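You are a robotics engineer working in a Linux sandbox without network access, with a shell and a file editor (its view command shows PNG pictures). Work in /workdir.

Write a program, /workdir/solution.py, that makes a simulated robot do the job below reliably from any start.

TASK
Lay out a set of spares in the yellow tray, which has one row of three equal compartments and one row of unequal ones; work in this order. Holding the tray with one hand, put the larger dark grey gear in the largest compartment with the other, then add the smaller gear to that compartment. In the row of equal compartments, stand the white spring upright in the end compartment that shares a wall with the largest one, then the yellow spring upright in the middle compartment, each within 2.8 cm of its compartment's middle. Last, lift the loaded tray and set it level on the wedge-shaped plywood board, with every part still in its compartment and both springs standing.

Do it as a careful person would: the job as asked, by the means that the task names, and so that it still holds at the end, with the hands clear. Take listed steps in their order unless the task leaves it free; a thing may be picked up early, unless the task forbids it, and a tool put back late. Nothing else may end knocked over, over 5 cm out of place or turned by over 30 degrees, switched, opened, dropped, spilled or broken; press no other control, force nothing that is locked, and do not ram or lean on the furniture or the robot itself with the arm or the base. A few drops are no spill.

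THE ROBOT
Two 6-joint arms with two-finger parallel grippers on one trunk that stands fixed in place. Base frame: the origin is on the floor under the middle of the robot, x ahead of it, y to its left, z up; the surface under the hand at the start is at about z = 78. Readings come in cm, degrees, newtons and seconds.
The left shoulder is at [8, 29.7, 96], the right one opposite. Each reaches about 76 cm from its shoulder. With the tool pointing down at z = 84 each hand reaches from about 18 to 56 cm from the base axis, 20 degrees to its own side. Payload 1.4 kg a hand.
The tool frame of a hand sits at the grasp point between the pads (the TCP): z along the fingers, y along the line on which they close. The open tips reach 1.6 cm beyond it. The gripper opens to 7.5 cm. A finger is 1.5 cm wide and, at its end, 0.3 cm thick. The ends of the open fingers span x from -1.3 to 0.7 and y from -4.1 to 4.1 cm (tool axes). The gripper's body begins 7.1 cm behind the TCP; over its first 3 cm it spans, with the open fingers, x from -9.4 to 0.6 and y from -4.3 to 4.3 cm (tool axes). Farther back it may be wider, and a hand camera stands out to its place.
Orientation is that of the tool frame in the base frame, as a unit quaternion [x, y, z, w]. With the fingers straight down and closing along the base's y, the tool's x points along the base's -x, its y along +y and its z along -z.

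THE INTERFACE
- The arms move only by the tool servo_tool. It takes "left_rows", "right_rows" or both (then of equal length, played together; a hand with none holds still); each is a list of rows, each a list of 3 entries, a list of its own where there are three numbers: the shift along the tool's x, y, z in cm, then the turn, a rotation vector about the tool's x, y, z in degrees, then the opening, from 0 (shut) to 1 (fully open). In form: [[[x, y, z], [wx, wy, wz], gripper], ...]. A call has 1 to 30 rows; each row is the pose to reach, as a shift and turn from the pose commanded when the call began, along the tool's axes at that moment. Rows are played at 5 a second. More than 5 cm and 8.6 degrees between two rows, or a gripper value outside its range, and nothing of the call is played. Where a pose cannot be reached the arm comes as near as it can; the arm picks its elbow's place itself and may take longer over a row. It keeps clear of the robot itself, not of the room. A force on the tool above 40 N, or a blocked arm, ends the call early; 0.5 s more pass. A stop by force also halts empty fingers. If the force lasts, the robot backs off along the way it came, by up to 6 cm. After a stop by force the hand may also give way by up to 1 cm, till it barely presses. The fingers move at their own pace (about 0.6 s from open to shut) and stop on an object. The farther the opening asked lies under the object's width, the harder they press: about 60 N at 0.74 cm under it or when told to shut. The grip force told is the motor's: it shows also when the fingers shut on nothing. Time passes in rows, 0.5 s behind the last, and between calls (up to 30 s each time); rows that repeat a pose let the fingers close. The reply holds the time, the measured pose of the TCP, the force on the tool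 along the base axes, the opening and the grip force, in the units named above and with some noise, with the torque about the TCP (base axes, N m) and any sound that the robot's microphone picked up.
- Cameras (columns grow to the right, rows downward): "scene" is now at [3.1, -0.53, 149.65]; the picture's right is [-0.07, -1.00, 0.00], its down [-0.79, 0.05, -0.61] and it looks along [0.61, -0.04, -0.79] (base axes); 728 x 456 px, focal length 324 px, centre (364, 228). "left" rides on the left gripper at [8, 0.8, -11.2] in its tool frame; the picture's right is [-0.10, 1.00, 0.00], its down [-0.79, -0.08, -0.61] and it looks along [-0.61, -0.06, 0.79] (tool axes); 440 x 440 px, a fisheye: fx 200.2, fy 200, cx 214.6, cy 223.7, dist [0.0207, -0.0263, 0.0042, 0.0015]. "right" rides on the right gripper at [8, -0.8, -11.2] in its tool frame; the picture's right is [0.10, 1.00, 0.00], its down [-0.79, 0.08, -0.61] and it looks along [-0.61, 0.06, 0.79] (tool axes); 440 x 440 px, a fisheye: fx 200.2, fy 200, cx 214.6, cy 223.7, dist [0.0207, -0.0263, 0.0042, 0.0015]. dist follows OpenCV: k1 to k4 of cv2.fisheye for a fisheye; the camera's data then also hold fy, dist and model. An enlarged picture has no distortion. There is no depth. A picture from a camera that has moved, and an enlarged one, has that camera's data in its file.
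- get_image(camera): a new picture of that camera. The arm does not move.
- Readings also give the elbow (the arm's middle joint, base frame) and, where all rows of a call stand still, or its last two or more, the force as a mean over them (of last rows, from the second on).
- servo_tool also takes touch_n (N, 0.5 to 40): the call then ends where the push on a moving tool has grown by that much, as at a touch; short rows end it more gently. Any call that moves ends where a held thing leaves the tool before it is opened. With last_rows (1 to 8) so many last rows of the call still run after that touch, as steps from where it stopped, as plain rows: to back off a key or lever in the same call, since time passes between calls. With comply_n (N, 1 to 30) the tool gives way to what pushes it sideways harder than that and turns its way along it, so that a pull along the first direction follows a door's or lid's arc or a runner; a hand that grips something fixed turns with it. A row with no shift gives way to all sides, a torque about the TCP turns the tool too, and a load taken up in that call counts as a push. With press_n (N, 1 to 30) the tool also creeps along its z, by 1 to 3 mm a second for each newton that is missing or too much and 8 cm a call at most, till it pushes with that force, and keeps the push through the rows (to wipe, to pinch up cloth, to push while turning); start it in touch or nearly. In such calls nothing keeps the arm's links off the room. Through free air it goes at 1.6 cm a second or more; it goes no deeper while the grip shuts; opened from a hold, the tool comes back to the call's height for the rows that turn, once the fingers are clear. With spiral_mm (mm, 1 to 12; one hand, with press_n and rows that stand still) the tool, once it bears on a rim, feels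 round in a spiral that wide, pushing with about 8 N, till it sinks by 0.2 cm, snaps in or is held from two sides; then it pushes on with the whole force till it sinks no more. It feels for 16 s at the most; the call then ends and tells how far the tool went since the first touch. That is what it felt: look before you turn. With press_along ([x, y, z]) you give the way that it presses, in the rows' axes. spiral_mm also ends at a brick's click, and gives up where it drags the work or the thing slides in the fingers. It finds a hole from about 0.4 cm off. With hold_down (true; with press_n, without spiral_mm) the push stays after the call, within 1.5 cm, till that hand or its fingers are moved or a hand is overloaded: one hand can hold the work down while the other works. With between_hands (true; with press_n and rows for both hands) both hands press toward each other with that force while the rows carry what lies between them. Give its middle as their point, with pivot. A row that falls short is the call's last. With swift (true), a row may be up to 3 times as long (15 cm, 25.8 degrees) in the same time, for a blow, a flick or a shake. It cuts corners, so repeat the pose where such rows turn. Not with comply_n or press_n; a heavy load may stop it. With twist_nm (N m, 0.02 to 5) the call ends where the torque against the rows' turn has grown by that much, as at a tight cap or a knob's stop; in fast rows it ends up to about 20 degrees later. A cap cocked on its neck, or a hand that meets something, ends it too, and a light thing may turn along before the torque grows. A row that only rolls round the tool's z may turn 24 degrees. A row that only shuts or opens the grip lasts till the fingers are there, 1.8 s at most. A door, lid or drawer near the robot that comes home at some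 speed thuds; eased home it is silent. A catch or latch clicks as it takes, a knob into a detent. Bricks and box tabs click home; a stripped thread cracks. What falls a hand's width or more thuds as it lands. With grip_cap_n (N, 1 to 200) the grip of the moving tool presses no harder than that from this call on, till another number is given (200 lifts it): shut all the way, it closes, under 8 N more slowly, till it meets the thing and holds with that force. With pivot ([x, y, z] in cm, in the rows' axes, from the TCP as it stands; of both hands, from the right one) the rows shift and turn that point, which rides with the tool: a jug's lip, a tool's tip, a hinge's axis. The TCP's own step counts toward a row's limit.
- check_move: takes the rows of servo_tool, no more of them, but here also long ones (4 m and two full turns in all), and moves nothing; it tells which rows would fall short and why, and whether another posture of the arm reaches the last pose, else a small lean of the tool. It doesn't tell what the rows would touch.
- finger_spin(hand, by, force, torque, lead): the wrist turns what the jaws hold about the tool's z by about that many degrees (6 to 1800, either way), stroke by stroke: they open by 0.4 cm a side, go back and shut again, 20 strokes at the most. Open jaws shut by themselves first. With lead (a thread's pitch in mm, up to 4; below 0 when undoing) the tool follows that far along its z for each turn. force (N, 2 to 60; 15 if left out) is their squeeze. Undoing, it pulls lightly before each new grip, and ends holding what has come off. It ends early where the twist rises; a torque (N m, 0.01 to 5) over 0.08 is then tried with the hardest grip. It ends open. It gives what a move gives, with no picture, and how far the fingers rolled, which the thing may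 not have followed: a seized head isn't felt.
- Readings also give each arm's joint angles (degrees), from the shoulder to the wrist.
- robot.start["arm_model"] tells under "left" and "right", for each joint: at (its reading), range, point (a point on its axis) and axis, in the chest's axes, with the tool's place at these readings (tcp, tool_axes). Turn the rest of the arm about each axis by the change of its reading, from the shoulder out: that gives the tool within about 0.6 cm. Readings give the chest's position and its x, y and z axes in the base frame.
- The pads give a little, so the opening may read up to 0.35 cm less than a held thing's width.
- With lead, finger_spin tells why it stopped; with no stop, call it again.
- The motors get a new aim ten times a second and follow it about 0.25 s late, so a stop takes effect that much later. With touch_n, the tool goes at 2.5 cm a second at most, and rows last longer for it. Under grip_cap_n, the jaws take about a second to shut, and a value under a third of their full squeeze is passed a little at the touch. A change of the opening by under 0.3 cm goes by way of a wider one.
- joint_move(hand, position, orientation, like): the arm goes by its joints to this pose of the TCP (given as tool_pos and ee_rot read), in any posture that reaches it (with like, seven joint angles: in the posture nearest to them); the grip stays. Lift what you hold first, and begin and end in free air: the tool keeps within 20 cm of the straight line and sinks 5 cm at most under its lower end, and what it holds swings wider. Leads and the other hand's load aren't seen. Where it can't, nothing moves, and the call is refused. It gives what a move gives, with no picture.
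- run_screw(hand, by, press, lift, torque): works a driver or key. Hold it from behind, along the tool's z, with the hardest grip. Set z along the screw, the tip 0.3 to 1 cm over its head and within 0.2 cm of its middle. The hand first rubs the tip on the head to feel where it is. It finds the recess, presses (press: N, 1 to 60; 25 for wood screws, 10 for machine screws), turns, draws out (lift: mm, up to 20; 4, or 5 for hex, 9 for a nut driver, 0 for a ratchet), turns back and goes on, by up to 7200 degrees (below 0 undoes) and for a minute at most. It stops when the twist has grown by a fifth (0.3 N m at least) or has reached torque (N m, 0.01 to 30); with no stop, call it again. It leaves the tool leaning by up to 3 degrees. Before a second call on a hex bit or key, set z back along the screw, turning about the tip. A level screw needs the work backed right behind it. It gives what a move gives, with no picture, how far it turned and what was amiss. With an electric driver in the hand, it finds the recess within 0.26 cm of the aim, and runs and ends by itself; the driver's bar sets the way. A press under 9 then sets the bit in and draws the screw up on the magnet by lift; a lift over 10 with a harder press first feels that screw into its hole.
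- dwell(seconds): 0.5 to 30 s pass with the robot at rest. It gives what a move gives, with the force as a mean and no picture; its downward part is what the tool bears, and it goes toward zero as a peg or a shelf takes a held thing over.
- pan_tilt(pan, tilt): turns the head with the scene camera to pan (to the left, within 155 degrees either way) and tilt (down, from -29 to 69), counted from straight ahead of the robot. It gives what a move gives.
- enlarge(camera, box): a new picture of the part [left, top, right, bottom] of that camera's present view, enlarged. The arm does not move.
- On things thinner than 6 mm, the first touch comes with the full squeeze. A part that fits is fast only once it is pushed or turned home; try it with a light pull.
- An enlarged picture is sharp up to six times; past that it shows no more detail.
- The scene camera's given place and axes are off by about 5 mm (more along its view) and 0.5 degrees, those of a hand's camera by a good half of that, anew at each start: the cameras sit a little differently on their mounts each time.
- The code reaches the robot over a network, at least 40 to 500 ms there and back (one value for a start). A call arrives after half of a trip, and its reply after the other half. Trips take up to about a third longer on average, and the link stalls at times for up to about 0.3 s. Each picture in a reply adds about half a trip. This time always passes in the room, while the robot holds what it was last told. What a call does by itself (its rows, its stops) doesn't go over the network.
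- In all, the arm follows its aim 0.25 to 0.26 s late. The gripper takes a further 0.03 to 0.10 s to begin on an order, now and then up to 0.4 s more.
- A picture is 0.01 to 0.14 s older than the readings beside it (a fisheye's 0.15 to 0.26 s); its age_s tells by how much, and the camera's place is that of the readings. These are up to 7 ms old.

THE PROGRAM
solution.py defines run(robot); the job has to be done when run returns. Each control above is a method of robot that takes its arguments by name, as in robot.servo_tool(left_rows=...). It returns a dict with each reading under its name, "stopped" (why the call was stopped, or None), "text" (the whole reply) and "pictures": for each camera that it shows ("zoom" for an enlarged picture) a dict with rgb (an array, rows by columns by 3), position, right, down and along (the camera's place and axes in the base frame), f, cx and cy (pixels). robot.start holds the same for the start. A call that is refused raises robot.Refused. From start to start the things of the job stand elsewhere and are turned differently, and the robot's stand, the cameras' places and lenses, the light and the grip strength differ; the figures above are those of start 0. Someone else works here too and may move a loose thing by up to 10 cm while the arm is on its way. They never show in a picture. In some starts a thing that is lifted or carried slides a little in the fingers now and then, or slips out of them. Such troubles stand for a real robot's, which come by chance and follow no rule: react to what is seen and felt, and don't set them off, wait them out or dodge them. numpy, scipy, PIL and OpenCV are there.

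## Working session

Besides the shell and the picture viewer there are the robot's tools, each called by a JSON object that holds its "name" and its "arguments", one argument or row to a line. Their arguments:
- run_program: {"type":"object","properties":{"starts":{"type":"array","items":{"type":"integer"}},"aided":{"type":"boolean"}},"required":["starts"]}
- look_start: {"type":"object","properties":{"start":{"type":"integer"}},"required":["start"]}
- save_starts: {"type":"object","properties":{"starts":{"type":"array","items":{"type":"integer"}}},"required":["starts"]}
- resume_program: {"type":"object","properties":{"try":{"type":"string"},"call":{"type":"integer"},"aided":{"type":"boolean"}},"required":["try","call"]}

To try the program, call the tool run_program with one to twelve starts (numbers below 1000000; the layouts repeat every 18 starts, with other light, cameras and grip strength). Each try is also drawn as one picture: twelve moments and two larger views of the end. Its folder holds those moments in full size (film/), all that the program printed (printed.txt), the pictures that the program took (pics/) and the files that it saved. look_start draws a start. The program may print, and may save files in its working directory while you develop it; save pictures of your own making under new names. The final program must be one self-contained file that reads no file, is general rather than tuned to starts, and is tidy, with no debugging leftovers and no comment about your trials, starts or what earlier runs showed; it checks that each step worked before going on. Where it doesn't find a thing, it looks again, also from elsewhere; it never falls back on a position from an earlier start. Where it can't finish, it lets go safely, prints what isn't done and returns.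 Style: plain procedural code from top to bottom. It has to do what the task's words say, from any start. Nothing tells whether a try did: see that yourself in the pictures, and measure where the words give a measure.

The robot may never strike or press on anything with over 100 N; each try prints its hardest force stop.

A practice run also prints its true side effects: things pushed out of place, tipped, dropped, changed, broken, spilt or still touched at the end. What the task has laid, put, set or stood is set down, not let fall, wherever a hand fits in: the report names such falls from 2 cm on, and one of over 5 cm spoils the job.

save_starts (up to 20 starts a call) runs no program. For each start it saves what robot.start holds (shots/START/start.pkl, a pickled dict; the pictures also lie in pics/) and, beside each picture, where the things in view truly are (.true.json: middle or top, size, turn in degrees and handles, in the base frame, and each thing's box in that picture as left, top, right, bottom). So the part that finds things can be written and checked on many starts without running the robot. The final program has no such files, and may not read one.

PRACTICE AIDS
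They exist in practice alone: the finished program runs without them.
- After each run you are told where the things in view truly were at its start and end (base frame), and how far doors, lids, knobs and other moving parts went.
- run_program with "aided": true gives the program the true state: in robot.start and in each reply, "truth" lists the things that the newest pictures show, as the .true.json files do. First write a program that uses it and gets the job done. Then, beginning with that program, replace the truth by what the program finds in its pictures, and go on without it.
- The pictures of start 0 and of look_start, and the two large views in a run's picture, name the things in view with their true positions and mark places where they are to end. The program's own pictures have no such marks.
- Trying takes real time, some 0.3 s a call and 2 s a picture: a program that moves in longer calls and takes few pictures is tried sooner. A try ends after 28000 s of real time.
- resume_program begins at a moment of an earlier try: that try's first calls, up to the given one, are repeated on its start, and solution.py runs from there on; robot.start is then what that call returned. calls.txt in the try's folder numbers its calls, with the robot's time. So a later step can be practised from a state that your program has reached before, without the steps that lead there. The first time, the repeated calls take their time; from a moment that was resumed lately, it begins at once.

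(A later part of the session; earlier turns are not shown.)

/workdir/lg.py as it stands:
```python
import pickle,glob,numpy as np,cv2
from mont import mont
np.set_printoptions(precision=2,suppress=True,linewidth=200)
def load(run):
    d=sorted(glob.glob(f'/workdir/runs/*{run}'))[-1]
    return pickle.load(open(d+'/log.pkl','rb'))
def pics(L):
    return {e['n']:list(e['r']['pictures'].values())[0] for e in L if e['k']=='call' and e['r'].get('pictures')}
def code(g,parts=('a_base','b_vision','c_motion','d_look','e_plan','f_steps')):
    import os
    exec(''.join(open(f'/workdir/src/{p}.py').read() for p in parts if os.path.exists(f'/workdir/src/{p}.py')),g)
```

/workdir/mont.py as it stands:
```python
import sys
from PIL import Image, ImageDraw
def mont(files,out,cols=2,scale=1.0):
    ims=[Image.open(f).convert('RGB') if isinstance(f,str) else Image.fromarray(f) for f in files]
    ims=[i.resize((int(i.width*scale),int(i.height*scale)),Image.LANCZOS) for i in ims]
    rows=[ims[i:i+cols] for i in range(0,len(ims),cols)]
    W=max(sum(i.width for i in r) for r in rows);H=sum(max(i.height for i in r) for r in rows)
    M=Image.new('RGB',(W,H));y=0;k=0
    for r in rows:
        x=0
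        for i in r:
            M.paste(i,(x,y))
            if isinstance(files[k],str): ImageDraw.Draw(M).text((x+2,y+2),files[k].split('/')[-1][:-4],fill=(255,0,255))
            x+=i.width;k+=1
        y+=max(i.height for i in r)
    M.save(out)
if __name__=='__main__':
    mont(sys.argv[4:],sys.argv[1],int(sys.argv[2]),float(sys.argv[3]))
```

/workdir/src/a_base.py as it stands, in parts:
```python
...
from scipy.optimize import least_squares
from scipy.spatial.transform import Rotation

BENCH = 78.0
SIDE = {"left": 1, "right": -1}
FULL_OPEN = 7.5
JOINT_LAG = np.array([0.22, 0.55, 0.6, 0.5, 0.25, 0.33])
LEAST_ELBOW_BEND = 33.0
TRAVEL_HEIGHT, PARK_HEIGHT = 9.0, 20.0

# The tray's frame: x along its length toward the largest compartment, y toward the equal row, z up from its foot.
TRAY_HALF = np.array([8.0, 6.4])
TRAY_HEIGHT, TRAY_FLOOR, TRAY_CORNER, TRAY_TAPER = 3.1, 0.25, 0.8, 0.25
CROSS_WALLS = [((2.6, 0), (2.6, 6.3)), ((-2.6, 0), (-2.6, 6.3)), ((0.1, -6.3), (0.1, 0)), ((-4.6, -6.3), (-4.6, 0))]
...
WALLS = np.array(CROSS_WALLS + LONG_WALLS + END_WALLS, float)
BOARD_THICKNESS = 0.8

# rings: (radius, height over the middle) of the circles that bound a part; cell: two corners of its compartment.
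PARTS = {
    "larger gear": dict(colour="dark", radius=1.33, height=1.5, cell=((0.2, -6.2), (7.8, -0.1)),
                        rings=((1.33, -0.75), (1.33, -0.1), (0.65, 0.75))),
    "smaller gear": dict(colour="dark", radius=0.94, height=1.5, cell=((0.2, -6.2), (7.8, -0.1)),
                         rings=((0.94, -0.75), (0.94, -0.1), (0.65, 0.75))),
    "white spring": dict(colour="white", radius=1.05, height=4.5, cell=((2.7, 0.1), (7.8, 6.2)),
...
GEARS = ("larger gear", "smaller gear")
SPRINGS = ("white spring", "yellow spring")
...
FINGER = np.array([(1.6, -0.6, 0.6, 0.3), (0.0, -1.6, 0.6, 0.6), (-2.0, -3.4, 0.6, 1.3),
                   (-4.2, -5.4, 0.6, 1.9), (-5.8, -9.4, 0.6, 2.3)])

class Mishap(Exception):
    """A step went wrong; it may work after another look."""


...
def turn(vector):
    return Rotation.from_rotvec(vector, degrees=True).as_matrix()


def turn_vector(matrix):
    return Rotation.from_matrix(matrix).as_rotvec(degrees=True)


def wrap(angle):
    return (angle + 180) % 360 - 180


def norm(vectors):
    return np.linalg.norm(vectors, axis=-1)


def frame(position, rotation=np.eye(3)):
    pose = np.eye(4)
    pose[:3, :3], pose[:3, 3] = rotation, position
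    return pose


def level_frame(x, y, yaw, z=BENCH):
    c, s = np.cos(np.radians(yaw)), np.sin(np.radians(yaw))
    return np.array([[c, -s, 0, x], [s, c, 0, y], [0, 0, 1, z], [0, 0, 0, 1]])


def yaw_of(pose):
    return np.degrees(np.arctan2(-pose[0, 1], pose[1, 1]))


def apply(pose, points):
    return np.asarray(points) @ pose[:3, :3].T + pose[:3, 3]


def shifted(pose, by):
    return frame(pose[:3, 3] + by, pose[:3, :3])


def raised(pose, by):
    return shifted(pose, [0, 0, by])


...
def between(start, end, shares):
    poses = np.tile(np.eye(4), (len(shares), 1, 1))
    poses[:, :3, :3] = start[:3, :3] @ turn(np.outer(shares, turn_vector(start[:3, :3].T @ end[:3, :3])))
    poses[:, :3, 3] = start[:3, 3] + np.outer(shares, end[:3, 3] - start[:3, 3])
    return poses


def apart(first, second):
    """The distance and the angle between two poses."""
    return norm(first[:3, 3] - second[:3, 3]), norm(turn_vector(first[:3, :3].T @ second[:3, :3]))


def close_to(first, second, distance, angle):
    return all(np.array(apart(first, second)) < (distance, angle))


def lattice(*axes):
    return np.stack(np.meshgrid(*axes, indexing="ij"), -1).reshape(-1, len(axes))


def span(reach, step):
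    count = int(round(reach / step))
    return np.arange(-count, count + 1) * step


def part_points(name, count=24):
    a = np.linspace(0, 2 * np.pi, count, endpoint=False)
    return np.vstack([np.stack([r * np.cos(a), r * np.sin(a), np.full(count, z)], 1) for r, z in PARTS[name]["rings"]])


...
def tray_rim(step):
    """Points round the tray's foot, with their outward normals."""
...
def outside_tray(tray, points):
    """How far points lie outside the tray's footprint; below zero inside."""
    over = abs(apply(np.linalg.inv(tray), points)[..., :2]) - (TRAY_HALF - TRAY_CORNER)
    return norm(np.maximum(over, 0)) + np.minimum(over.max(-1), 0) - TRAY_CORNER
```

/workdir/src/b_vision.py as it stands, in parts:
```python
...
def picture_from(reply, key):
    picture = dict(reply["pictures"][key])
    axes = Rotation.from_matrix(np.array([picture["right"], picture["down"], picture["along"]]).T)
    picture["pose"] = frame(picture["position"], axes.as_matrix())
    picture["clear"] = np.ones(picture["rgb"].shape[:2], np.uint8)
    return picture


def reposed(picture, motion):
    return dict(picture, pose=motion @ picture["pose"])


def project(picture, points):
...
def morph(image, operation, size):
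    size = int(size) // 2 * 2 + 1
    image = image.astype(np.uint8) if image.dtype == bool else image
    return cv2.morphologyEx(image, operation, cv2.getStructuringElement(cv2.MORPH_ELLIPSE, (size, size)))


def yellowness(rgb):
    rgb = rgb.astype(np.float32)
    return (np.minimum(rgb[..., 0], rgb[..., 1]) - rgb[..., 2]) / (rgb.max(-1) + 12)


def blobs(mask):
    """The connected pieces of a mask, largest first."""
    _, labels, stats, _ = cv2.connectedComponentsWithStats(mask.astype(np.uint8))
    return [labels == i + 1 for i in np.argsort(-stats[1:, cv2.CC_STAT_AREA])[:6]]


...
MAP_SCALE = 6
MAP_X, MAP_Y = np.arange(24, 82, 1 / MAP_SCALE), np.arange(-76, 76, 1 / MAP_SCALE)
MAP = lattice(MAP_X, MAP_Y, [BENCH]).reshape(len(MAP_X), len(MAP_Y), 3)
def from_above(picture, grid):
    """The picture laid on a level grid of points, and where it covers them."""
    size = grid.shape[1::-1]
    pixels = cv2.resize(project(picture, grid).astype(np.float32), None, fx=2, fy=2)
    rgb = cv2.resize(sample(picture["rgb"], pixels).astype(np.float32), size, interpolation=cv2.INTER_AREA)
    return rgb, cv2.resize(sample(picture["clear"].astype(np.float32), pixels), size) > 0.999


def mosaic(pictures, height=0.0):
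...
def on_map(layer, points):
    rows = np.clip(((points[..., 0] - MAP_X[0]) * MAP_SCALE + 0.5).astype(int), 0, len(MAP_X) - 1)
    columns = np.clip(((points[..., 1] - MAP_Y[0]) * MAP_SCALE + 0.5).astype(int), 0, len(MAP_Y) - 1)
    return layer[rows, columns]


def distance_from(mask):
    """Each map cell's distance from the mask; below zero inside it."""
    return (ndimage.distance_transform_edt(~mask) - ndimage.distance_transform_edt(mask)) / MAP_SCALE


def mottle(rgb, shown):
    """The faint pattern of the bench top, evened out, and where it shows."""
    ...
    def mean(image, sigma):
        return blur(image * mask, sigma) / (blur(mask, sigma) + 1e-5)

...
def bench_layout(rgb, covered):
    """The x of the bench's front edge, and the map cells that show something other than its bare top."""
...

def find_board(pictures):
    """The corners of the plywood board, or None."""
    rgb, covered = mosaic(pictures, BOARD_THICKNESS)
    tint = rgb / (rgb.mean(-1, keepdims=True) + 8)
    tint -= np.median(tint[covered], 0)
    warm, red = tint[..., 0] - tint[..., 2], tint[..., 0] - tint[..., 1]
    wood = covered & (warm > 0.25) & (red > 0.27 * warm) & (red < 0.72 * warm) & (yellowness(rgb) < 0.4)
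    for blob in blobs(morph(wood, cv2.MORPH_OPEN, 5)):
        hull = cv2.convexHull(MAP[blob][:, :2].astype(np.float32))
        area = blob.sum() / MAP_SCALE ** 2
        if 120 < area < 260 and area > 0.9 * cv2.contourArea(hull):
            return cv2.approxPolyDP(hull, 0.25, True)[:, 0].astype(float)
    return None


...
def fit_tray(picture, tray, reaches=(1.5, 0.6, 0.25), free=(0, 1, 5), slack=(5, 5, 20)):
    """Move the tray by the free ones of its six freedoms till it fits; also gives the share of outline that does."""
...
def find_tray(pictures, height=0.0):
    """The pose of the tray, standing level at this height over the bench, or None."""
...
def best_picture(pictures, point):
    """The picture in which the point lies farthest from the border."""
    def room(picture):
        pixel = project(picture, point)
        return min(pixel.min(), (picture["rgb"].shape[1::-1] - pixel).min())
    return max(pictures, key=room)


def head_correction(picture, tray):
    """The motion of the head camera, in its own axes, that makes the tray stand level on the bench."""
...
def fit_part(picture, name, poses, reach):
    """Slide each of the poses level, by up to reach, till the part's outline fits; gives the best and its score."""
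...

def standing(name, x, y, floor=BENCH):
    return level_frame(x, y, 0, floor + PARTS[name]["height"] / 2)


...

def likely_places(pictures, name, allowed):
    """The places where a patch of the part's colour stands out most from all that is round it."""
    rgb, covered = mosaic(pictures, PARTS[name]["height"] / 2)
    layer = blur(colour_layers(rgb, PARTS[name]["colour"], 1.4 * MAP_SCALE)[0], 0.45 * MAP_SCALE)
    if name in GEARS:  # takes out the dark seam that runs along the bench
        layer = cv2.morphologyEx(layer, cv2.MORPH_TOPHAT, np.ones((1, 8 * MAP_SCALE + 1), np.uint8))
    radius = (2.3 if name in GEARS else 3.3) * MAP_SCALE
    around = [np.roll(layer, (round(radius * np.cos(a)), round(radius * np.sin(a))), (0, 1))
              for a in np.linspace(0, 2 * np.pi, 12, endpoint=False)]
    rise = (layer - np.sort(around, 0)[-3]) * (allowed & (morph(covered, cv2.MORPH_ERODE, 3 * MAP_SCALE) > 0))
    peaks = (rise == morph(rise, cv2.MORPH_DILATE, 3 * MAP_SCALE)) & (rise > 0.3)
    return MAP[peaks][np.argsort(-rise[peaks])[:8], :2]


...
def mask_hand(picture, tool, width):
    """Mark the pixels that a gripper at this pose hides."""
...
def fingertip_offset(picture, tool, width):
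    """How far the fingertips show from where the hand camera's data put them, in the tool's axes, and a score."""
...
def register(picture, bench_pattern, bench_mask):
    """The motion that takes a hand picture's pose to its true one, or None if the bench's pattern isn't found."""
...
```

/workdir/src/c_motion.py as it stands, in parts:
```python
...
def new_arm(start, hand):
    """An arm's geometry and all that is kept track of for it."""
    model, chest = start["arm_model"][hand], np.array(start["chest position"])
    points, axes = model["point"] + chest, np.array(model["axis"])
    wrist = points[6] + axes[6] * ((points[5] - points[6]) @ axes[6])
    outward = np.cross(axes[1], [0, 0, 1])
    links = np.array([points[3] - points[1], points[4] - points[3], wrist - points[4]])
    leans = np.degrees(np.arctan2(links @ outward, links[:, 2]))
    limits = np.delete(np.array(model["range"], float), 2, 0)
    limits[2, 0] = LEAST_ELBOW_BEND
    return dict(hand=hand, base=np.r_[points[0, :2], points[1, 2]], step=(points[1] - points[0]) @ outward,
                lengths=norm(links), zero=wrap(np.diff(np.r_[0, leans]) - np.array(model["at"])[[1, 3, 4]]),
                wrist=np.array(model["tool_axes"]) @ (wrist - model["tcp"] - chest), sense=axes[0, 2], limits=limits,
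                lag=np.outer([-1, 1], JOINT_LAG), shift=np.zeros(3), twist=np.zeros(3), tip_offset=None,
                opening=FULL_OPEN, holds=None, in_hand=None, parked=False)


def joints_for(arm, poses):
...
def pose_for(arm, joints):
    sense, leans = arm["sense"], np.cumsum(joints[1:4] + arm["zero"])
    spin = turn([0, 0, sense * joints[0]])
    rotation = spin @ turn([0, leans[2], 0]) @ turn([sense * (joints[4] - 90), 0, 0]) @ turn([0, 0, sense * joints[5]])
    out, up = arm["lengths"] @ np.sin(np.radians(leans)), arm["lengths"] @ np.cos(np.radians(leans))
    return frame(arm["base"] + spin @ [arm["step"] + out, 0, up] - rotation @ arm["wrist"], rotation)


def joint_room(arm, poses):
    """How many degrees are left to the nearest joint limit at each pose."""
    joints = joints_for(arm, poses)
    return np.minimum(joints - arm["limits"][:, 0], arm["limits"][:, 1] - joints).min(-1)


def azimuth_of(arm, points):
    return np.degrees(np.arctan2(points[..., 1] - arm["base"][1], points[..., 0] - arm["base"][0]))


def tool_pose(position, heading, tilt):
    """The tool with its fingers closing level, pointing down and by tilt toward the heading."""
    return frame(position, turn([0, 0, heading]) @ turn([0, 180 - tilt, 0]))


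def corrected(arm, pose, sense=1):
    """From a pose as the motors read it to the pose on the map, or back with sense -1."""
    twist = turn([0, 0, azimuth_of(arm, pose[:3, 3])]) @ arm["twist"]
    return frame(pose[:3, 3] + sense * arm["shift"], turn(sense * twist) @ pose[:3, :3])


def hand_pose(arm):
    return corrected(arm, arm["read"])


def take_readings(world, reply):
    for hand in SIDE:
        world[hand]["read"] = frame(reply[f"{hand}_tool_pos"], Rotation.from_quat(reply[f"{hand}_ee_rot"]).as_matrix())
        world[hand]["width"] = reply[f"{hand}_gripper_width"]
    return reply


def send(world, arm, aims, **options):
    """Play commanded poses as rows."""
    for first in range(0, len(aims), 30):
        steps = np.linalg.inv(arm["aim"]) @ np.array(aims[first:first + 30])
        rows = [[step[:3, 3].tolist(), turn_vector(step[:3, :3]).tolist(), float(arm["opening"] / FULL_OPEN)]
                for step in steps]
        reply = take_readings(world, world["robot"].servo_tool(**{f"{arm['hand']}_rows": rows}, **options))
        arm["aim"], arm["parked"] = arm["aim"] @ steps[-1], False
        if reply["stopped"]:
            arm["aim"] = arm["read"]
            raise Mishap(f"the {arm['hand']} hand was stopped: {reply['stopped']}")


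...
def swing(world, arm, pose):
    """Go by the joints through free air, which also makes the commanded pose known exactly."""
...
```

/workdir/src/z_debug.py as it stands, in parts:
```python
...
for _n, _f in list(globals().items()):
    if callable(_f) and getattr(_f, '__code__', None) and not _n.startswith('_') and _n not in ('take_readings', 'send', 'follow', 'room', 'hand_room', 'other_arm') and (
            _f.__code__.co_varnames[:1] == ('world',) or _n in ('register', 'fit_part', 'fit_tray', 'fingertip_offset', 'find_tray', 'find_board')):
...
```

```bash
cd /workdir && python3 - <<'E'
from lg import *
L=load('007_start16');P=pics(L)
ims=[cv2.resize(P[n]['rgb'][100:340,95:335],(400,400),interpolation=cv2.INTER_CUBIC) for n in (24,64,69,76,97,105)]
ims+=[P[n]['rgb'][28:428,164:564].copy() for n in (46,102,108)]
mont(ims,'v/a.png',3,1)
for e in L:
    if e['k']=='call' and e['name']=='servo_tool':
        for k in e['r']:
            if not k.startswith(('left_','right_','chest','head','time','stopped','text','truth','pictures')): print(e['n'],k,str(e['r'][k])[:150])
E
```

```text
1 left joints allow a turn about the tool's z of [120.0, -120.0]
3 right joints allow a turn about the tool's z of [120.0, -120.0]
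14 right joints allow a turn about the tool's z of [130.0, -110.0]
16 right joints allow a turn about the tool's z of [130.0, -110.0]
17 right joints allow a turn about the tool's z of [130.0, -110.0]
19 right joints allow a turn about the tool's z of [130.0, -110.0]
20 right joints allow a turn about the tool's z of [130.0, -110.0]
21 right joints allow a turn about the tool's z of [130.0, -110.0]
23 right joints allow a turn about the tool's z of [130.0, -110.0]
28 left joints allow a turn about the tool's z of [120.0, -120.0]
30 left joints allow a turn about the tool's z of [120.0, -120.0]
32 left joints allow a turn about the tool's z of [120.0, -120.0]
34 left joints allow a turn about the tool's z of [120.0, -120.0]
36 left joints allow a turn about the tool's z of [120.0, -120.0]
37 left joints allow a turn about the tool's z of [0.0, -110.0]
39 left hand out of reach, approached as far as the arm can row 2 (row 2: the arm would meet the other arm; short by 0.9 cm and 0.0 degrees)
39 left joints allow a turn about the tool's z of [0.0, -110.0]
40 left joints allow a turn about the tool's z of [0.0, -110.0]
42 left joints allow a turn about the tool's z of [130.0, -110.0]
43 left joints allow a turn about the tool's z of [0.0, -110.0]
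44 left joints allow a turn about the tool's z of [130.0, -110.0]
47 left joints allow a turn about the tool's z of [130.0, -110.0]
48 left joints allow a turn about the tool's z of [20.0, -110.0]
52 right joints allow a turn about the tool's z of [130.0, -40.0]
53 right joints allow a turn about the tool's z of [130.0, -10.0]
54 right joints allow a turn about the tool's z of [120.0, -120.0]
56 left joints allow a turn about the tool's z of [120.0, -120.0]
58 left joints allow a turn about the tool's z of [120.0, -120.0]
59 left joints allow a turn about the tool's z of [120.0, -120.0]
61 left joints allow a turn about the tool's z of [120.0, -120.0]
62 left joints allow a turn about the tool's z of [120.0, -120.0]
63 left joints allow a turn about the tool's z of [120.0, -120.0]
65 left joints allow a turn about the tool's z of [120.0, -120.0]
67 left joints allow a turn about the tool's z of [120.0, -120.0]
68 left joints allow a turn about the tool's z of [110.0, -130.0]
70 left joints allow a turn about the tool's z of [110.0, -130.0]
71 left joints allow a turn about the tool's z of [110.0, -130.0]
73 left joints allow a turn about the tool's z of [110.0, -130.0]
74 left joints allow a turn about the tool's z of [110.0, -130.0]
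75 left joints allow a turn about the tool's z of [110.0, -130.0]
78 left joints allow a turn about the tool's z of [110.0, -130.0]
79 left joints allow a turn about the tool's z of [110.0, -130.0]
81 left joints allow a turn about the tool's z of [120.0, -120.0]
83 left joints allow a turn about the tool's z of [120.0, -120.0]
84 left joints allow a turn about the tool's z of [120.0, -120.0]
86 left joints allow a turn about the tool's z of [120.0, -120.0]
87 left joints allow a turn about the tool's z of [120.0, -120.0]
88 left joints allow a turn about the tool's z of [120.0, -120.0]
90 left joints allow a turn about the tool's z of [120.0, -120.0]
92 left joints allow a turn about the tool's z of [120.0, -120.0]
93 left joints allow a turn about the tool's z of [110.0, -130.0]
95 left joints allow a turn about the tool's z of [110.0, -130.0]
96 left joints allow a turn about the tool's z of [110.0, -130.0]
98 left joints allow a turn about the tool's z of [110.0, -130.0]
99 left joints allow a turn about the tool's z of [110.0, -130.0]
100 left joints allow a turn about the tool's z of [110.0, -130.0]
103 left joints allow a turn about the tool's z of [110.0, -130.0]
104 left joints allow a turn about the tool's z of [110.0, -130.0]
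106 left joints allow a turn about the tool's z of [120.0, -120.0]
111 right joints allow a turn about the tool's z of [20.0, 0.0]
113 right joints allow a turn about the tool's z of [30.0, 0.0]
114 right joints allow a turn about the tool's z of [30.0, 0.0]
116 right joints allow a turn about the tool's z of [30.0, 0.0]
117 right joints allow a turn about the tool's z of [30.0, 0.0]
118 right joints allow a turn about the tool's z of [30.0, 0.0]
120 right joints allow a turn about the tool's z of [30.0, 0.0]
122 right joints allow a turn about the tool's z of [30.0, 0.0]
123 right joints allow a turn about the tool's z of [30.0, 0.0]
126 right joints allow a turn about the tool's z of [30.0, 0.0]
127 right joints allow a turn about the tool's z of [30.0, 0.0]
129 right joints allow a turn about the tool's z of [30.0, 0.0]
131 right joints allow a turn about the tool's z of [30.0, 0.0]
133 right joints allow a turn about the tool's z of [120.0, -120.0]
```

View /workdir/v/a.png

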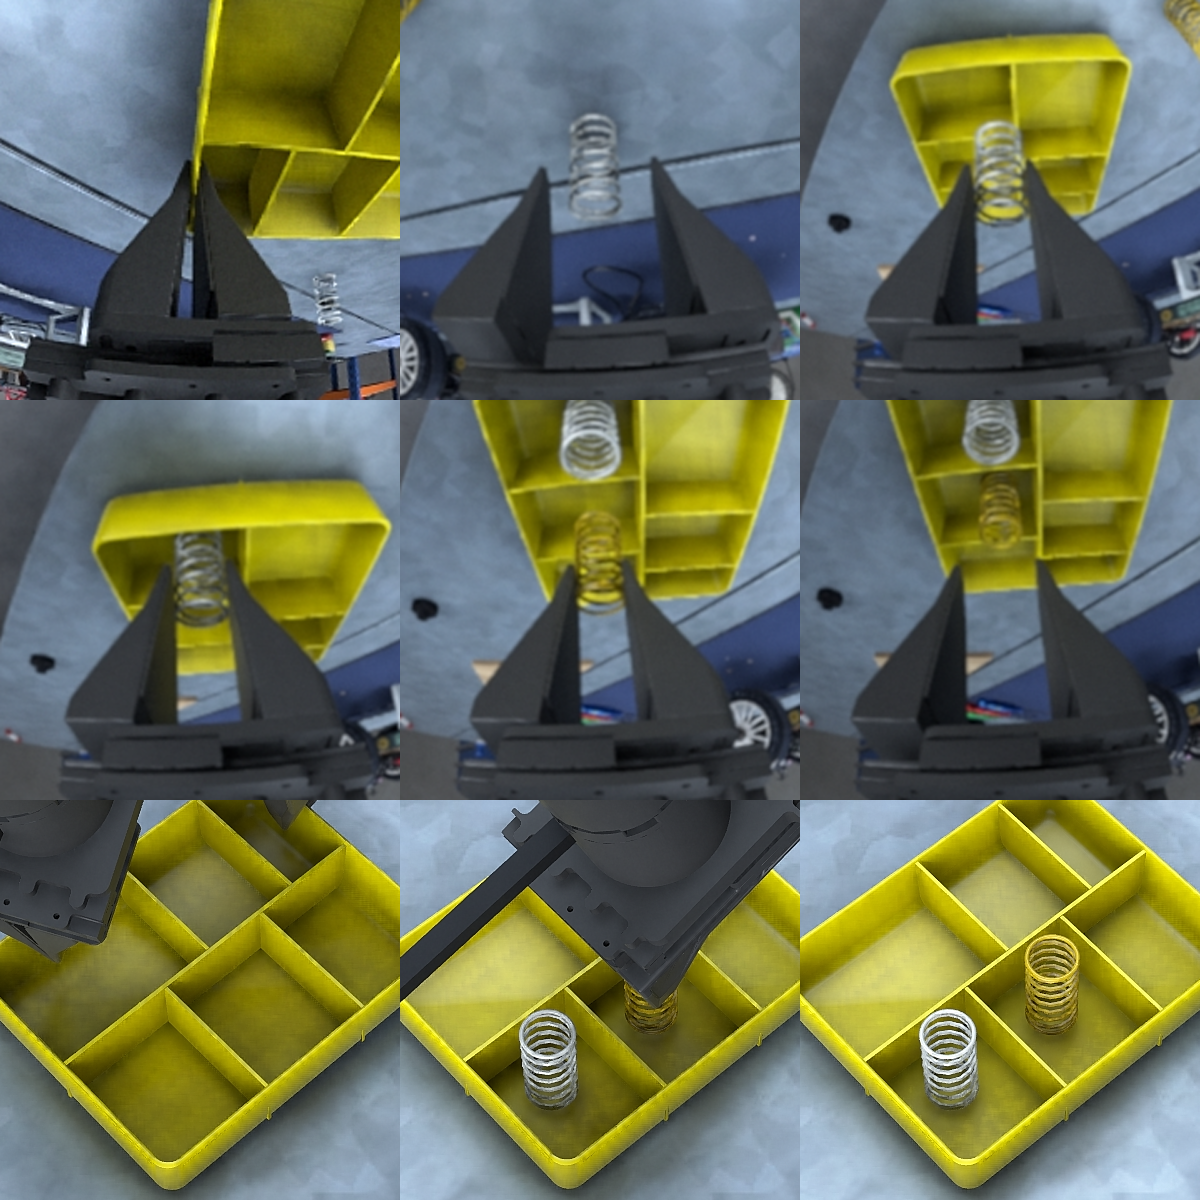

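```bash
cd /workdir && cat > src/probe2.py <<'E'

import pickle
def run(robot):
    world = dict(robot=robot, head_fix=np.eye(4), **{h: new_arm(robot.start, h) for h in SIDE})
    take_readings(world, robot.start)
    L, R = world["left"], world["right"]
    rng = np.random.default_rng(int(abs(robot.start['left_tool_pos'][0])*100)); out = []
    home = tool_pose([38, 32, 92], -20, 20)
    swing(world, L, home)
    for i in range(10):
        while True:
            r = tool_pose([rng.uniform(38, 50), rng.uniform(-8, 2), 88], 38 + rng.uniform(-75, 75), rng.uniform(10, 40))
            if joint_room(R, r) > 5: break
        swing(world, R, r)
        for j in range(30):
            for _ in range(1000):
                a = rng.uniform(30, 170); way = turn([0, 0, a])[:, 0]
                e = tool_pose(r[:3, 3] + [0, 0, rng.uniform(-2, 8)] + 3 * way, -35 + rng.uniform(-70, 70), rng.uniform(5, 35))
                ps = np.array([shifted(e, way * k) for k in range(28, -1, -1)])
                if joint_room(L, ps[:22]).min() > 0: break
            rows = [[s[:3, 3].tolist(), turn_vector(s[:3, :3]).tolist(), 0.5] for s in np.linalg.inv(home) @ ps]
            out.append((r, R['read'], ps, robot.check_move(left_rows=rows)['text']))
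    pickle.dump((out, L, R), open('log.pkl', 'wb'))
E
cat src/a_base.py src/b_vision.py src/c_motion.py src/probe2.py > solution.py
```

```text
(no output)
```

{"name": "run_program", "arguments": {
  "starts": [16],
  "aided": true
}}

```text
start 16: the program ran to its end; ended at 33 s after 311 calls; force stops 0; side effects: none; picture: runs/008_start16/film.png
truly, at the start (base frame, cm): pinion gear middle [37.3, -19.0, 78.7], turned -57.0 degrees; parts tray middle [45.5, 2.4, 79.5], turned 132.0 degrees; parts tray large compartment top [45.3, 7.4, 78.2], turned 132.0 degrees; pinion gear middle [58.6, 27.6, 78.7], turned -7.0 degrees; shock spring middle [55.7, 20.3, 80.2], turned 141.0 degrees; parts tray top [45.5, 2.4, 78.4], turned 132.0 degrees; shock spring middle [45.5, 16.0, 80.2], turned -78.0 degrees; plywood offcut middle [52.9, -33.4, 78.4], turned -171.0 degrees; insulating tape middle [46.0, 37.4, 78.9], turned -90.0 degrees
truly, at the end (base frame, cm): pinion gear middle [37.3, -19.0, 78.7], turned -57.0 degrees; parts tray middle [45.5, 2.4, 79.5], turned 132.0 degrees; parts tray large compartment top [45.3, 7.4, 78.2], turned 132.0 degrees; pinion gear middle [58.6, 27.6, 78.7], turned -7.0 degrees; shock spring middle [55.7, 20.3, 80.2], turned 141.0 degrees; parts tray top [45.5, 2.4, 78.4], turned 132.0 degrees; shock spring middle [45.5, 16.0, 80.2], turned -78.0 degrees; plywood offcut middle [52.9, -33.4, 78.4], turned -171.0 degrees; insulating tape middle [46.0, 37.4, 78.9], turned -90.0 degrees; rear left wheel middle [77.2, -12.6, 88.0], turned -90.0 degrees; rear left tyre warmer middle [77.1, -12.6, 87.9], turned -90.0 degrees; front left wheel nut middle [75.0, 20.4, 88.0], turned -90.0 degrees; front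 left wheel middle [77.2, 20.4, 88.0], turned -90.0 degrees; front left tyre warmer middle [77.2, 20.4, 87.9], turned -90.0 degrees; black battery plug middle [83.9, 4.6, 88.8], turned -90.0 degrees; motor fan rotor middle [82.9, 10.0, 87.6], turned to 0.0 degrees (shut 0.0, open 360.0)
truly, parts that move: motor fan rotor turns from 0 (shut) to 360 (open) degrees: 0 at the start, 0 to 0 on the way, 0 at the end; left battery strap turns from 0 (shut) to 100 (open) degrees: -0 at the start, -0 to -0 on the way, -0 at the end
```

```bash
cd /workdir && cat > hh.py <<'E'
from lg import *;import re,collections
code(globals())
out,LA,RA=load('008_start16')
D=[];c=collections.Counter()
for r,rr,ps,t in out:
    m=re.search(r'\(row (\d+): ([^;]*); short by ([\d.]+) cm and ([\d.]+)',t)
    c[m.group(2) if m else 'none']+=1
    if m and 'other arm' in m.group(2) and int(m.group(1))>1:
        k=int(m.group(1))-1;way=ps[0][:3,3]-ps[1][:3,3]
        D.append((rr,shifted(ps[k],way*float(m.group(3))),float(m.group(3)),float(m.group(4))))
print(c,len(D),np.percentile([d[2] for d in D],[0,10,50,90,100]),np.percentile([d[3] for d in D],[0,50,90,100]))
A=np.array([d[0] for d in D]);B=np.array([d[1] for d in D]);print(np.percentile(norm(A[:,:2,3]-B[:,:2,3]),[0,5,25,50,75,100]))
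S0=np.array([(-.5,0,-.5,2.5),(-7,2.2,-8,3.2),(-2,2.2,-8,3.2),(-4.4,0,-13,4),(-4.4,0,-19,4.5),(-8,0,-23,5),(8.6,0,-12,2),(3.5,0,-13,2)])
def sph(x):
    S=x.reshape(-1,4).copy();S[S0[:,1]==0,1]=0
    return np.vstack([S,S[S0[:,1]>0]*[1,-1,1,1]])
def gaps(x):
    S=sph(x);a=np.einsum('nij,kj->nki',A[:,:3,:3],S[:,:3])+A[:,None,:3,3];b=np.einsum('nij,kj->nki',B[:,:3,:3],S[:,:3])+B[:,None,:3,3]
    return (norm(a[:,:,None]-b[:,None])-S[:,3]-S[:,3,None]).reshape(len(A),-1)
print(np.percentile(gaps(S0).min(1),[0,5,25,50,75,95,100]))
o=least_squares(lambda x:np.r_[gaps(x).min(1)/.3,(x-S0.ravel())/1.5],(S0+[0,0,0,1]).ravel(),loss='soft_l1')
print(sph(o.x));print(np.percentile(gaps(o.x).min(1),[0,5,25,50,75,95,100]))
k=gaps(o.x).argmin(1);n=len(sph(o.x));print(np.bincount(np.r_[k//n,k%n]))
E
python3 hh.py
```

```text
Counter({'the arm would meet the other arm': 272, "the arm would meet the robot's body": 25, 'none': 2, 'joint 4 at its end (1 is at the shoulder)': 1}) 272 [0.4 0.4 0.8 1.1 1.3] [0. 0. 0. 0.]
[ 3.95  6.57  9.93 12.44 14.1  20.21]
[-5.04 -3.62 -1.19  0.26  1.6   3.25  5.5 ]
[[  0.25   0.    -0.82   3.08]
 [ -7.46   5.67  -8.26   0.85]
 [ -3.84   3.8   -6.86   1.28]
 [ -5.55   0.   -18.17   6.43]
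 [ -3.38   0.   -24.23   5.92]
 [ -5.32   0.   -22.48   6.21]
 [ 16.15   0.   -13.5    2.88]
 [  3.71   0.   -12.53   0.92]
 [ -7.46  -5.67  -8.26   0.85]
 [ -3.84  -3.8   -6.86   1.28]]
[-1.82 -1.21 -0.49 -0.02  0.43  1.44  3.92]
[ 12  31   7 315  71  35   6   1  59   7]
```

```bash
cd /workdir && cat > hh2.py <<'E'
exec(open('hh.py').read().split('S0=')[0])
print(LA['wrist'],LA['lengths'])
def link4(arm,P):
    q=joints_for(arm,P);le=np.cumsum(q[:,1:4]+arm['zero'],1);w=P[:,:3,3]+P[:,:3,:3]@arm['wrist']
    R4=Rotation.from_euler('ZY',np.c_[arm['sense']*q[:,0],le[:,2]],degrees=True).as_matrix()
    R3=Rotation.from_euler('ZY',np.c_[arm['sense']*q[:,0],le[:,1]],degrees=True).as_matrix()
    return [(P[:,:3,3],P[:,:3,:3]),(w,R4),(w-R4[:,:,2]*arm['lengths'][2],R3)]
FA,FB=link4(RA,A),link4(LA,B)
S0=np.array([(0,0,0,1.5),(-6.5,2,-8.5,2.7),(-2.3,2,-8.5,2.7),(-4.4,0,-12.5,3.2),(-4.4,0,-16.6,3.5),(8.6,0,-12,1.5),(3.5,0,-12,1),(-5,0,0,3.3),(0,0,0,4.5),(0,0,-6,3.5),(0,0,-12,3.5)],float)
K=np.array([0,0,0,0,0,0,0,1,2,2,2]);m=S0[:,1]>0;K=np.r_[K,K[m]]
def sph(x):
    S=x.reshape(-1,4).copy();S[~m,1]=0
    return np.vstack([S,S[m]*[1,-1,1,1]])
def gaps(x):
    S=sph(x);a,b=[np.stack([F[k][0]+F[k][1]@s[:3] for k,s in zip(K,S)],1) for F in (FA,FB)]
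    return (norm(a[:,:,None]-b[:,None])-S[:,3]-S[:,3,None]).reshape(len(A),-1)
def rep(x):
    g=gaps(x);print(np.percentile(g.min(1),[0,5,25,50,75,95,100]));k=g.argmin(1);n=len(K);print(np.bincount(np.r_[k//n,k%n]))
rep(S0)
for cam in (0,-6):
    S1=S0.copy();S1[5:7,3]+=cam;S1[:,3]+=.8;rep(S1)
    o=least_squares(lambda x:np.r_[gaps(x).min(1)/.3,(x-S1.ravel())/1.],S1.ravel(),loss='soft_l1')
    print(sph(o.x)[:11].round(1).tolist());rep(o.x)
bad=[(ps[0],t) for r,rr,ps,t in out if "robot's body" in t]
for p,t in bad[:4]:print(p[:3,3],joints_for(LA,p),t[:120])
E
python3 hh2.py
```

```text
Counter({'the arm would meet the other arm': 272, "the arm would meet the robot's body": 25, 'none': 2, 'joint 4 at its end (1 is at the shoulder)': 1}) 272 [0.4 0.4 0.8 1.1 1.3] [0. 0. 0. 0.]
[ 3.95  6.57  9.93 12.44 14.1  20.21]
[ -4.4   -0.01 -16.64] [26.4  25.22  7.39]
[-4.95 -1.81  0.48  1.58  2.24  2.7   4.66]
[  6 111  17   5  17  11   3 180  50   8   5  99  32]
[-6.55 -3.41 -1.12 -0.02  0.64  1.1   3.06]
[  6 111  17   5  17  11   3 180  50   8   5  99  32]
[[-0.5, 0.0, -0.4, 1.8], [-7.9, 5.3, -7.4, 1.2], [-2.9, 3.0, -7.8, 0.7], [-2.3, 0.0, -12.9, 2.1], [-4.8, 0.0, -16.8, 4.2], [9.5, 0.0, -12.0, 1.1], [3.4, 0.0, -11.4, 1.0], [-5.3, 0.0, -0.1, 4.2], [-0.0, 0.0, 0.1, 5.8], [0.4, 0.0, -4.2, 4.5], [-0.8, 0.0, -11.6, 3.7]]
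[-1.47 -0.6  -0.25 -0.01  0.26  0.71  2.59]
[  5  40   3   4  29   5   3 306  76  11   5  56   1]
[-6.55 -3.41 -1.06  0.11  0.66  1.11  3.06]
[  5 108  18   4  19   0   0 193  54  13   5  93  32]
[[1.1, 0.0, -1.8, 3.5], [-9.2, 3.3, -7.3, 0.9], [-1.7, 0.7, -7.9, 1.6], [-3.1, 0.0, -14.6, 3.2], [-4.7, 0.0, -16.8, 3.8], [8.6, 0.0, -12.0, -3.7], [3.5, 0.0, -12.0, -4.2], [-5.7, 0.0, -0.1, 4.0], [0.3, 0.0, 0.1, 5.6], [-0.7, 0.0, -5.2, 4.1], [-0.4, 0.0, -11.8, 3.3]]
[-1.9  -0.62 -0.25 -0.01  0.26  0.77  3.7 ]
[ 14  24   1  10  14   0   0 337  93   7   4  37   3]
[18.66 16.07 86.6 ] [ 58.42 -28.3  153.25  34.68 112.65  45.99] left hand would fall short: row 1, 2, 3, 4, 22, 23, 24, 25, 26, 27, 28, 29 (row 1: the arm would meet the robot's body; 
[11.9   1.78 86.23] [ 76.06  -5.57 140.05  17.1   82.98 -12.71] left hand would fall short: row 1, 2, 3, 4, 5, 6, 7, 8, 9, 10, 11, 12, 13, 14, 15, 16, 17, 18, 19, 20, 21, 22, 23, 24, 2
[18.76 13.49 88.35] [ 60.34 -27.32 149.21  33.21 108.42  34.2 ] left hand would fall short: row 1, 2, 3, 21, 22, 23, 24, 25, 26, 27, 28, 29 (row 1: the arm would meet the robot's body;
[20.05 16.09 93.08] [ 45.19 -36.89 143.16  43.24  91.06   1.79] left hand would fall short: row 1, 2, 23, 24, 25, 26, 27, 28, 29 (row 1: the arm would meet the robot's body; short by 3
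```

```bash
cd /workdir && python3 - <<'E'
s=open('src/c_motion.py').read()
s=s[:s.index('def send(')]
s=s.replace("""lag=np.outer([-1, 1], JOINT_LAG), shift=np.zeros(3), twist=np.zeros(3), tip_offset=None,
                opening=FULL_OPEN, holds=None, in_hand=None, parked=False)""","""lead=np.zeros(6), shift=np.zeros(3), twist=np.zeros(3), tip_offset=None,
                opening=FULL_OPEN, holds=None, in_hand=None, claim=None, parked=False)""")
s+='''def play(world, arm, steps, **options):
    """Play rows, given as poses relative to the one now commanded."""
    arm["parked"], origin = False, np.eye(4)
    for first in range(0, len(steps), 30):
        rows = [[step[:3, 3].tolist(), turn_vector(step[:3, :3]).tolist(), float(arm["opening"] / FULL_OPEN)]
                for step in np.linalg.inv(origin) @ steps[first:first + 30]]
        origin = steps[first:first + 30][-1]
        reply = take_readings(world, world["robot"].servo_tool(**{f"{arm['hand']}_rows": rows}, **options))
        if reply["stopped"]:
            arm["lead"] = np.zeros(6)
            raise Mishap(f"the {arm['hand']} hand was stopped: {reply['stopped']}")


def follow(world, arm, poses):
    """Follow poses on the map, a row each. Each joint is led by as much as friction holds it back."""
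    before = joints_for(arm, arm["read"])
    wanted = joints_for(arm, np.array([corrected(arm, pose, -1) for pose in poses]))
    lead, aims = arm["lead"], [pose_for(arm, before + arm["lead"])]
    for joints, step in zip(wanted, np.diff(np.vstack([before, wanted]), axis=0)):
        lead = np.clip(lead + 8 * step, -JOINT_LAG, JOINT_LAG)
        aim = pose_for(arm, joints + lead)
        count = int(max(np.array(apart(aims[-1], aim)) / ROW_LIMITS)) + 1
        aims.extend(between(aims[-1], aim, np.arange(1, count + 1) / count))
    play(world, arm, np.linalg.inv(aims[0]) @ np.array(aims[1:] + 2 * aims[-1:]))
    behind = wanted[-1] + lead - joints_for(arm, arm["read"])
    arm["lead"] = np.where(abs(lead) == JOINT_LAG, lead, np.clip(behind, -JOINT_LAG, JOINT_LAG))


def paced(poses, speed):
    """A path taken at about this speed in cm/s, starting and ending softly, as one pose a row."""
    lengths = [max(distance, angle / 1.7, 1e-6) for distance, angle in map(apart, poses[:-1], poses[1:])]
    ends = np.r_[0, np.cumsum(lengths)]
    count = int(ends[-1] / (speed / 5)) + 2
    strides = np.minimum(np.minimum(np.arange(count), np.arange(count)[::-1]) + 1, 3)
    reached = np.cumsum(strides) / strides.sum() * ends[-1]
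    pieces = np.minimum(np.searchsorted(ends, reached), len(lengths)) - 1
    return [between(poses[i], poses[i + 1], [(at - ends[i]) / lengths[i]])[0] for i, at in zip(pieces, reached)]


def move(world, arm, target, speed=6.0, trims=0):
    """Go straight to a pose on the map, then make up for what is missing, at most trims times."""
    for _ in range(trims + 1):
        if not close_to(hand_pose(arm), target, 0.14, 1.0):
            follow(world, arm, paced([hand_pose(arm), target], speed))


def set_fingers(world, arm, opening, force=200):
    arm["opening"] = min(opening, FULL_OPEN)
    play(world, arm, np.tile(np.eye(4), (3, 1, 1)), grip_cap_n=force)


def swing(world, arm, azimuth):
    """Swing the drawn-in arm round its base, high over the bench."""
    pose = drawn_in(arm, azimuth)
    joints = joints_for(arm, pose)
    reply = take_readings(world, world["robot"].joint_move(
        hand=arm["hand"], position=pose[:3, 3].tolist(), like=np.insert(joints, 2, 0).tolist(),
        orientation=Rotation.from_matrix(pose[:3, :3]).as_quat().tolist()))
    arm["lead"], arm["parked"] = np.clip(joints - joints_for(arm, arm["read"]), -JOINT_LAG, JOINT_LAG), False
    if reply["stopped"]:
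        raise Mishap(f"the {arm['hand']} arm was stopped: {reply['stopped']}")


def drawn_in(arm, azimuth):
    return tool_pose([*(arm["base"][:2] + turn([0, 0, azimuth])[:2, 0] * 33), BENCH + PARK_HEIGHT], azimuth, 20)


def route(arm, start, end, height, bulge=0.0):
    """Poses that lead up to a height, across in a bow and down, drawn in where the arm would be stretched."""
    shares = np.linspace(0, 1, 17)
    azimuths = azimuth_of(arm, np.array([start, end])[:, :3, 3])
    spin = np.diff(azimuths + wrap([yaw_of(start), yaw_of(end)] - azimuths))[0]
    across = between(start, frame(end[:3, 3], turn([0, 0, -spin]) @ end[:3, :3]), shares)
    across[:, :3, :3] = turn(np.outer(shares, [0, 0, spin])) @ across[:, :3, :3]
    way = end[:3, 3] - start[:3, 3]
    across[:, :3, 3] += np.outer(np.sin(np.pi * shares), np.cross([0, 0, bulge], way) / max(norm(way), 1))
    across[:, 2, 3] = max(BENCH + height, min(start[2, 3], end[2, 3]))
    for _ in range(30):
        stretched = joints_for(arm, across)[:, 2] < LEAST_ELBOW_BEND
        inward = arm["base"][:2] - across[:, :2, 3]
        across[:, :2, 3] += 0.4 * stretched[:, None] * inward / norm(inward)[:, None]
        if not stretched.any():
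            break
    return np.concatenate([between(start, across[0], [0, 0.33, 0.66]), across, between(across[-1], end, [0.33, 0.66, 1])])


def park(world, arm):
    """Take an empty hand out to its own side, clear of the bench and of the head camera's view."""
    if not arm["parked"]:
        start = hand_pose(arm)
        if start[2, 3] < BENCH + PARK_HEIGHT - 3:
            end = drawn_in(arm, np.clip(azimuth_of(arm, start[:3, 3]), -30, 30))
            follow(world, arm, paced(route(arm, start, end, max(TRAVEL_HEIGHT + 3, start[2, 3] - BENCH)), 16))
        swing(world, arm, 75 * SIDE[arm["hand"]])
        arm["parked"] = True
'''
open('src/c_motion.py','w').write(s)
s=open('src/a_base.py').read()
s=s.replace("TRAVEL_HEIGHT, PARK_HEIGHT = 9.0, 20.0\n","ROW_LIMITS = np.array([4.8, 8.3])\nHOVER, TRAY_LIFT, TRAVEL_HEIGHT, PARK_HEIGHT = 3.7, 2.2, 9.0, 20.0\nPART_GRIP, PINCH_OPENING = 20, 2.0\n")
s=s.replace("3.1, 0.25, 0.8, 0.25","3.1, 0.35, 0.8, 0.25")
s=s.replace('''def apply(pose, points):
    return np.asarray(points) @ pose[:3, :3].T + pose[:3, 3]


def shifted(pose, by):
    return frame(pose[:3, 3] + by, pose[:3, :3])
''','''def apply(pose, points):
    return np.asarray(points) @ pose[:3, :3].T + pose[:3, 3]


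def apply_each(poses, points):
    return points @ np.swapaxes(poses[..., :3, :3], -1, -2) + poses[..., None, :3, 3]


def shifted(pose, by):
    return frame(by) @ pose
''')
s+='''

def outside_board(corners, points):
    """How far points lie outside the board's outline; below zero inside."""
    sides = np.roll(corners, -1, 0) - corners
    normals = sides[:, ::-1] * [1, -1] / norm(sides)[:, None]
    normals *= np.sign(((corners - corners.mean(0)) * normals).sum(1, keepdims=True))
    return (points[..., :2] @ normals.T - (corners * normals).sum(1)).max(-1)
'''
open('src/a_base.py','w').write(s)
s=open('src/b_vision.py').read()
a=s.index('def standing(');b=s.index('def likely_places')
s=s[:a]+'''def resting(name, place, yaw=0.0, lean=0.0):
    """The pose of a part over a place on the floor: upright, or leaning by up to 90 degrees toward yaw."""
    part, angle = PARTS[name], np.radians(lean)
    middle = part["height"] / 2 * np.cos(angle) + part["radius"] * np.sin(angle)
    return frame(np.add(place, [0, 0, middle]), turn([0, 0, yaw]) @ turn([0, lean, 0]))


def upright(pose):
    return abs(pose[2, 2]) > 0.95


'''+s[b:]
open('src/b_vision.py','w').write(s)
E
cat > src/d_look.py <<'E'


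# ---------------------------------------------------------------- looking

def head_look(world, point, focal):
    """An enlarged picture from the head camera, round a point and with about this focal length."""
    scene = world["scene"]
    size = np.array(scene["rgb"].shape[1::-1])
    half = size / 2 * scene["f"] / focal
    middle = np.clip(project(scene, np.asarray(point, float)), half, size - half)
    box = [int(edge) for edge in np.r_[middle - half, middle + half]]
    picture = picture_from(world["robot"].enlarge(camera="scene", box=box), "zoom")
    picture["pose"] = picture["pose"] @ world["head_fix"]
    return without_hands(picture, world)


def without_hands(picture, world):
    for hand in SIDE:
        if not world[hand]["parked"]:
            mask_hand(picture, hand_pose(world[hand]), world[hand]["width"])
    return picture


def hand_look(world, arm):
    """A picture from a hand's camera. The bench's pattern in it corrects the hand's pose."""
    picture = picture_from(world["robot"].get_image(camera=arm["hand"]), arm["hand"])
    picture = reposed(picture, hand_pose(arm) @ frame(-arm["tip_offset"]) @ np.linalg.inv(arm["read"]))
    motion = register(without_hands(picture, world), *world["mottle"])
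    if motion is None:
        return picture
    seen, read = motion @ hand_pose(arm), arm["read"]
    arm["shift"] = seen[:3, 3] - read[:3, 3]
    arm["twist"] = turn_vector(seen[:3, :3] @ read[:3, :3].T) @ turn([0, 0, azimuth_of(arm, read[:3, 3])])
    return reposed(picture, motion)


def floor_under(world, points):
    """The height of what bears a thing at these points: the tray's floor, the board or the bench."""
    floor = BENCH + BOARD_THICKNESS * (outside_board(world["board"], points) < 0)
    return np.where(outside_tray(world["tray"], points) < 0, world["tray"][2, 3] + TRAY_FLOOR, floor)


def behind_walls(picture, tray, point):
    """The picture with those walls of the tray masked that stand between the camera and the point."""
    clear = picture["clear"].copy()
    eye, point = apply(np.linalg.inv(tray), [picture["pose"][:3, 3], point])
    for first, last in WALLS:
        across = int(first[1] == last[1])
        if (eye[across] - first[across]) * (point[across] - first[across]) < 0:
            foot = np.linspace([*first, 0], [*last, 0], 9)
            pixels = project(picture, apply(tray, np.vstack([foot, foot[::-1] + [0, 0, TRAY_HEIGHT]])))
            cv2.fillPoly(clear, [np.clip(pixels, -5000, 5000).round().astype(np.int32)], 0)
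    return dict(picture, clear=clear)


def see_part(world, picture, name, near, reach):
    """The pose in which a part best fits the picture within reach of a point, and the score."""
    place = np.r_[near[:2], floor_under(world, np.r_[near[:2], BENCH])]
    picture = behind_walls(picture, world["tray"], place)
    pose, score = fit_part(picture, name, [resting(name, place)], reach)
    if name in SPRINGS and score < 0.9:
        leans = (40, 90) if outside_tray(world["tray"], place) < 2 else (90,)
        poses = [resting(name, place, yaw, lean) for lean in leans for yaw in range(0, 180 if lean == 90 else 360, 12)]
        fallen, fallen_score = fit_part(picture, name, poses, reach + 0.6)
        if fallen_score > score + 0.12:
            return fallen, fallen_score
    return pose, score


def find_parts(world, tiles, close_up, allowed):
    """The poses of the parts that show on the bench or in the tray."""
    found, near_tray = {}, outside_tray(world["tray"], MAP) < 0
    for name in PARTS:
        fits = []
        for pictures, where in ((tiles, allowed & ~near_tray), ([close_up], near_tray)):
            for place in likely_places(pictures, name, where):
                fits.append(see_part(world, best_picture(pictures, np.r_[place, BENCH]), name, place, 1.2))
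        free = [(pose, score) for pose, score in fits
                if all(norm(pose[:2, 3] - other[:2, 3]) > 1.5 for other in found.values())]
        pose, score = max(free, key=lambda fit: fit[1], default=(None, 0))
        if score > 0.5:
            found[name] = pose
    return found


def survey(world):
    """Find everything anew with the head camera, both arms being out of the way."""
    tiles = [head_look(world, [49, y, BENCH], 1000) for y in (46, -46, 0)]
    tray = find_tray(tiles)
    if tray is None:
        raise Mishap("the tray is not in sight")
    close_up = head_look(world, tray[:3, 3] + [0, 0, 2], 1700)
    if "mottle" not in world:
        fix = head_correction(close_up, tray)
        world["head_fix"] = world["head_fix"] @ fix
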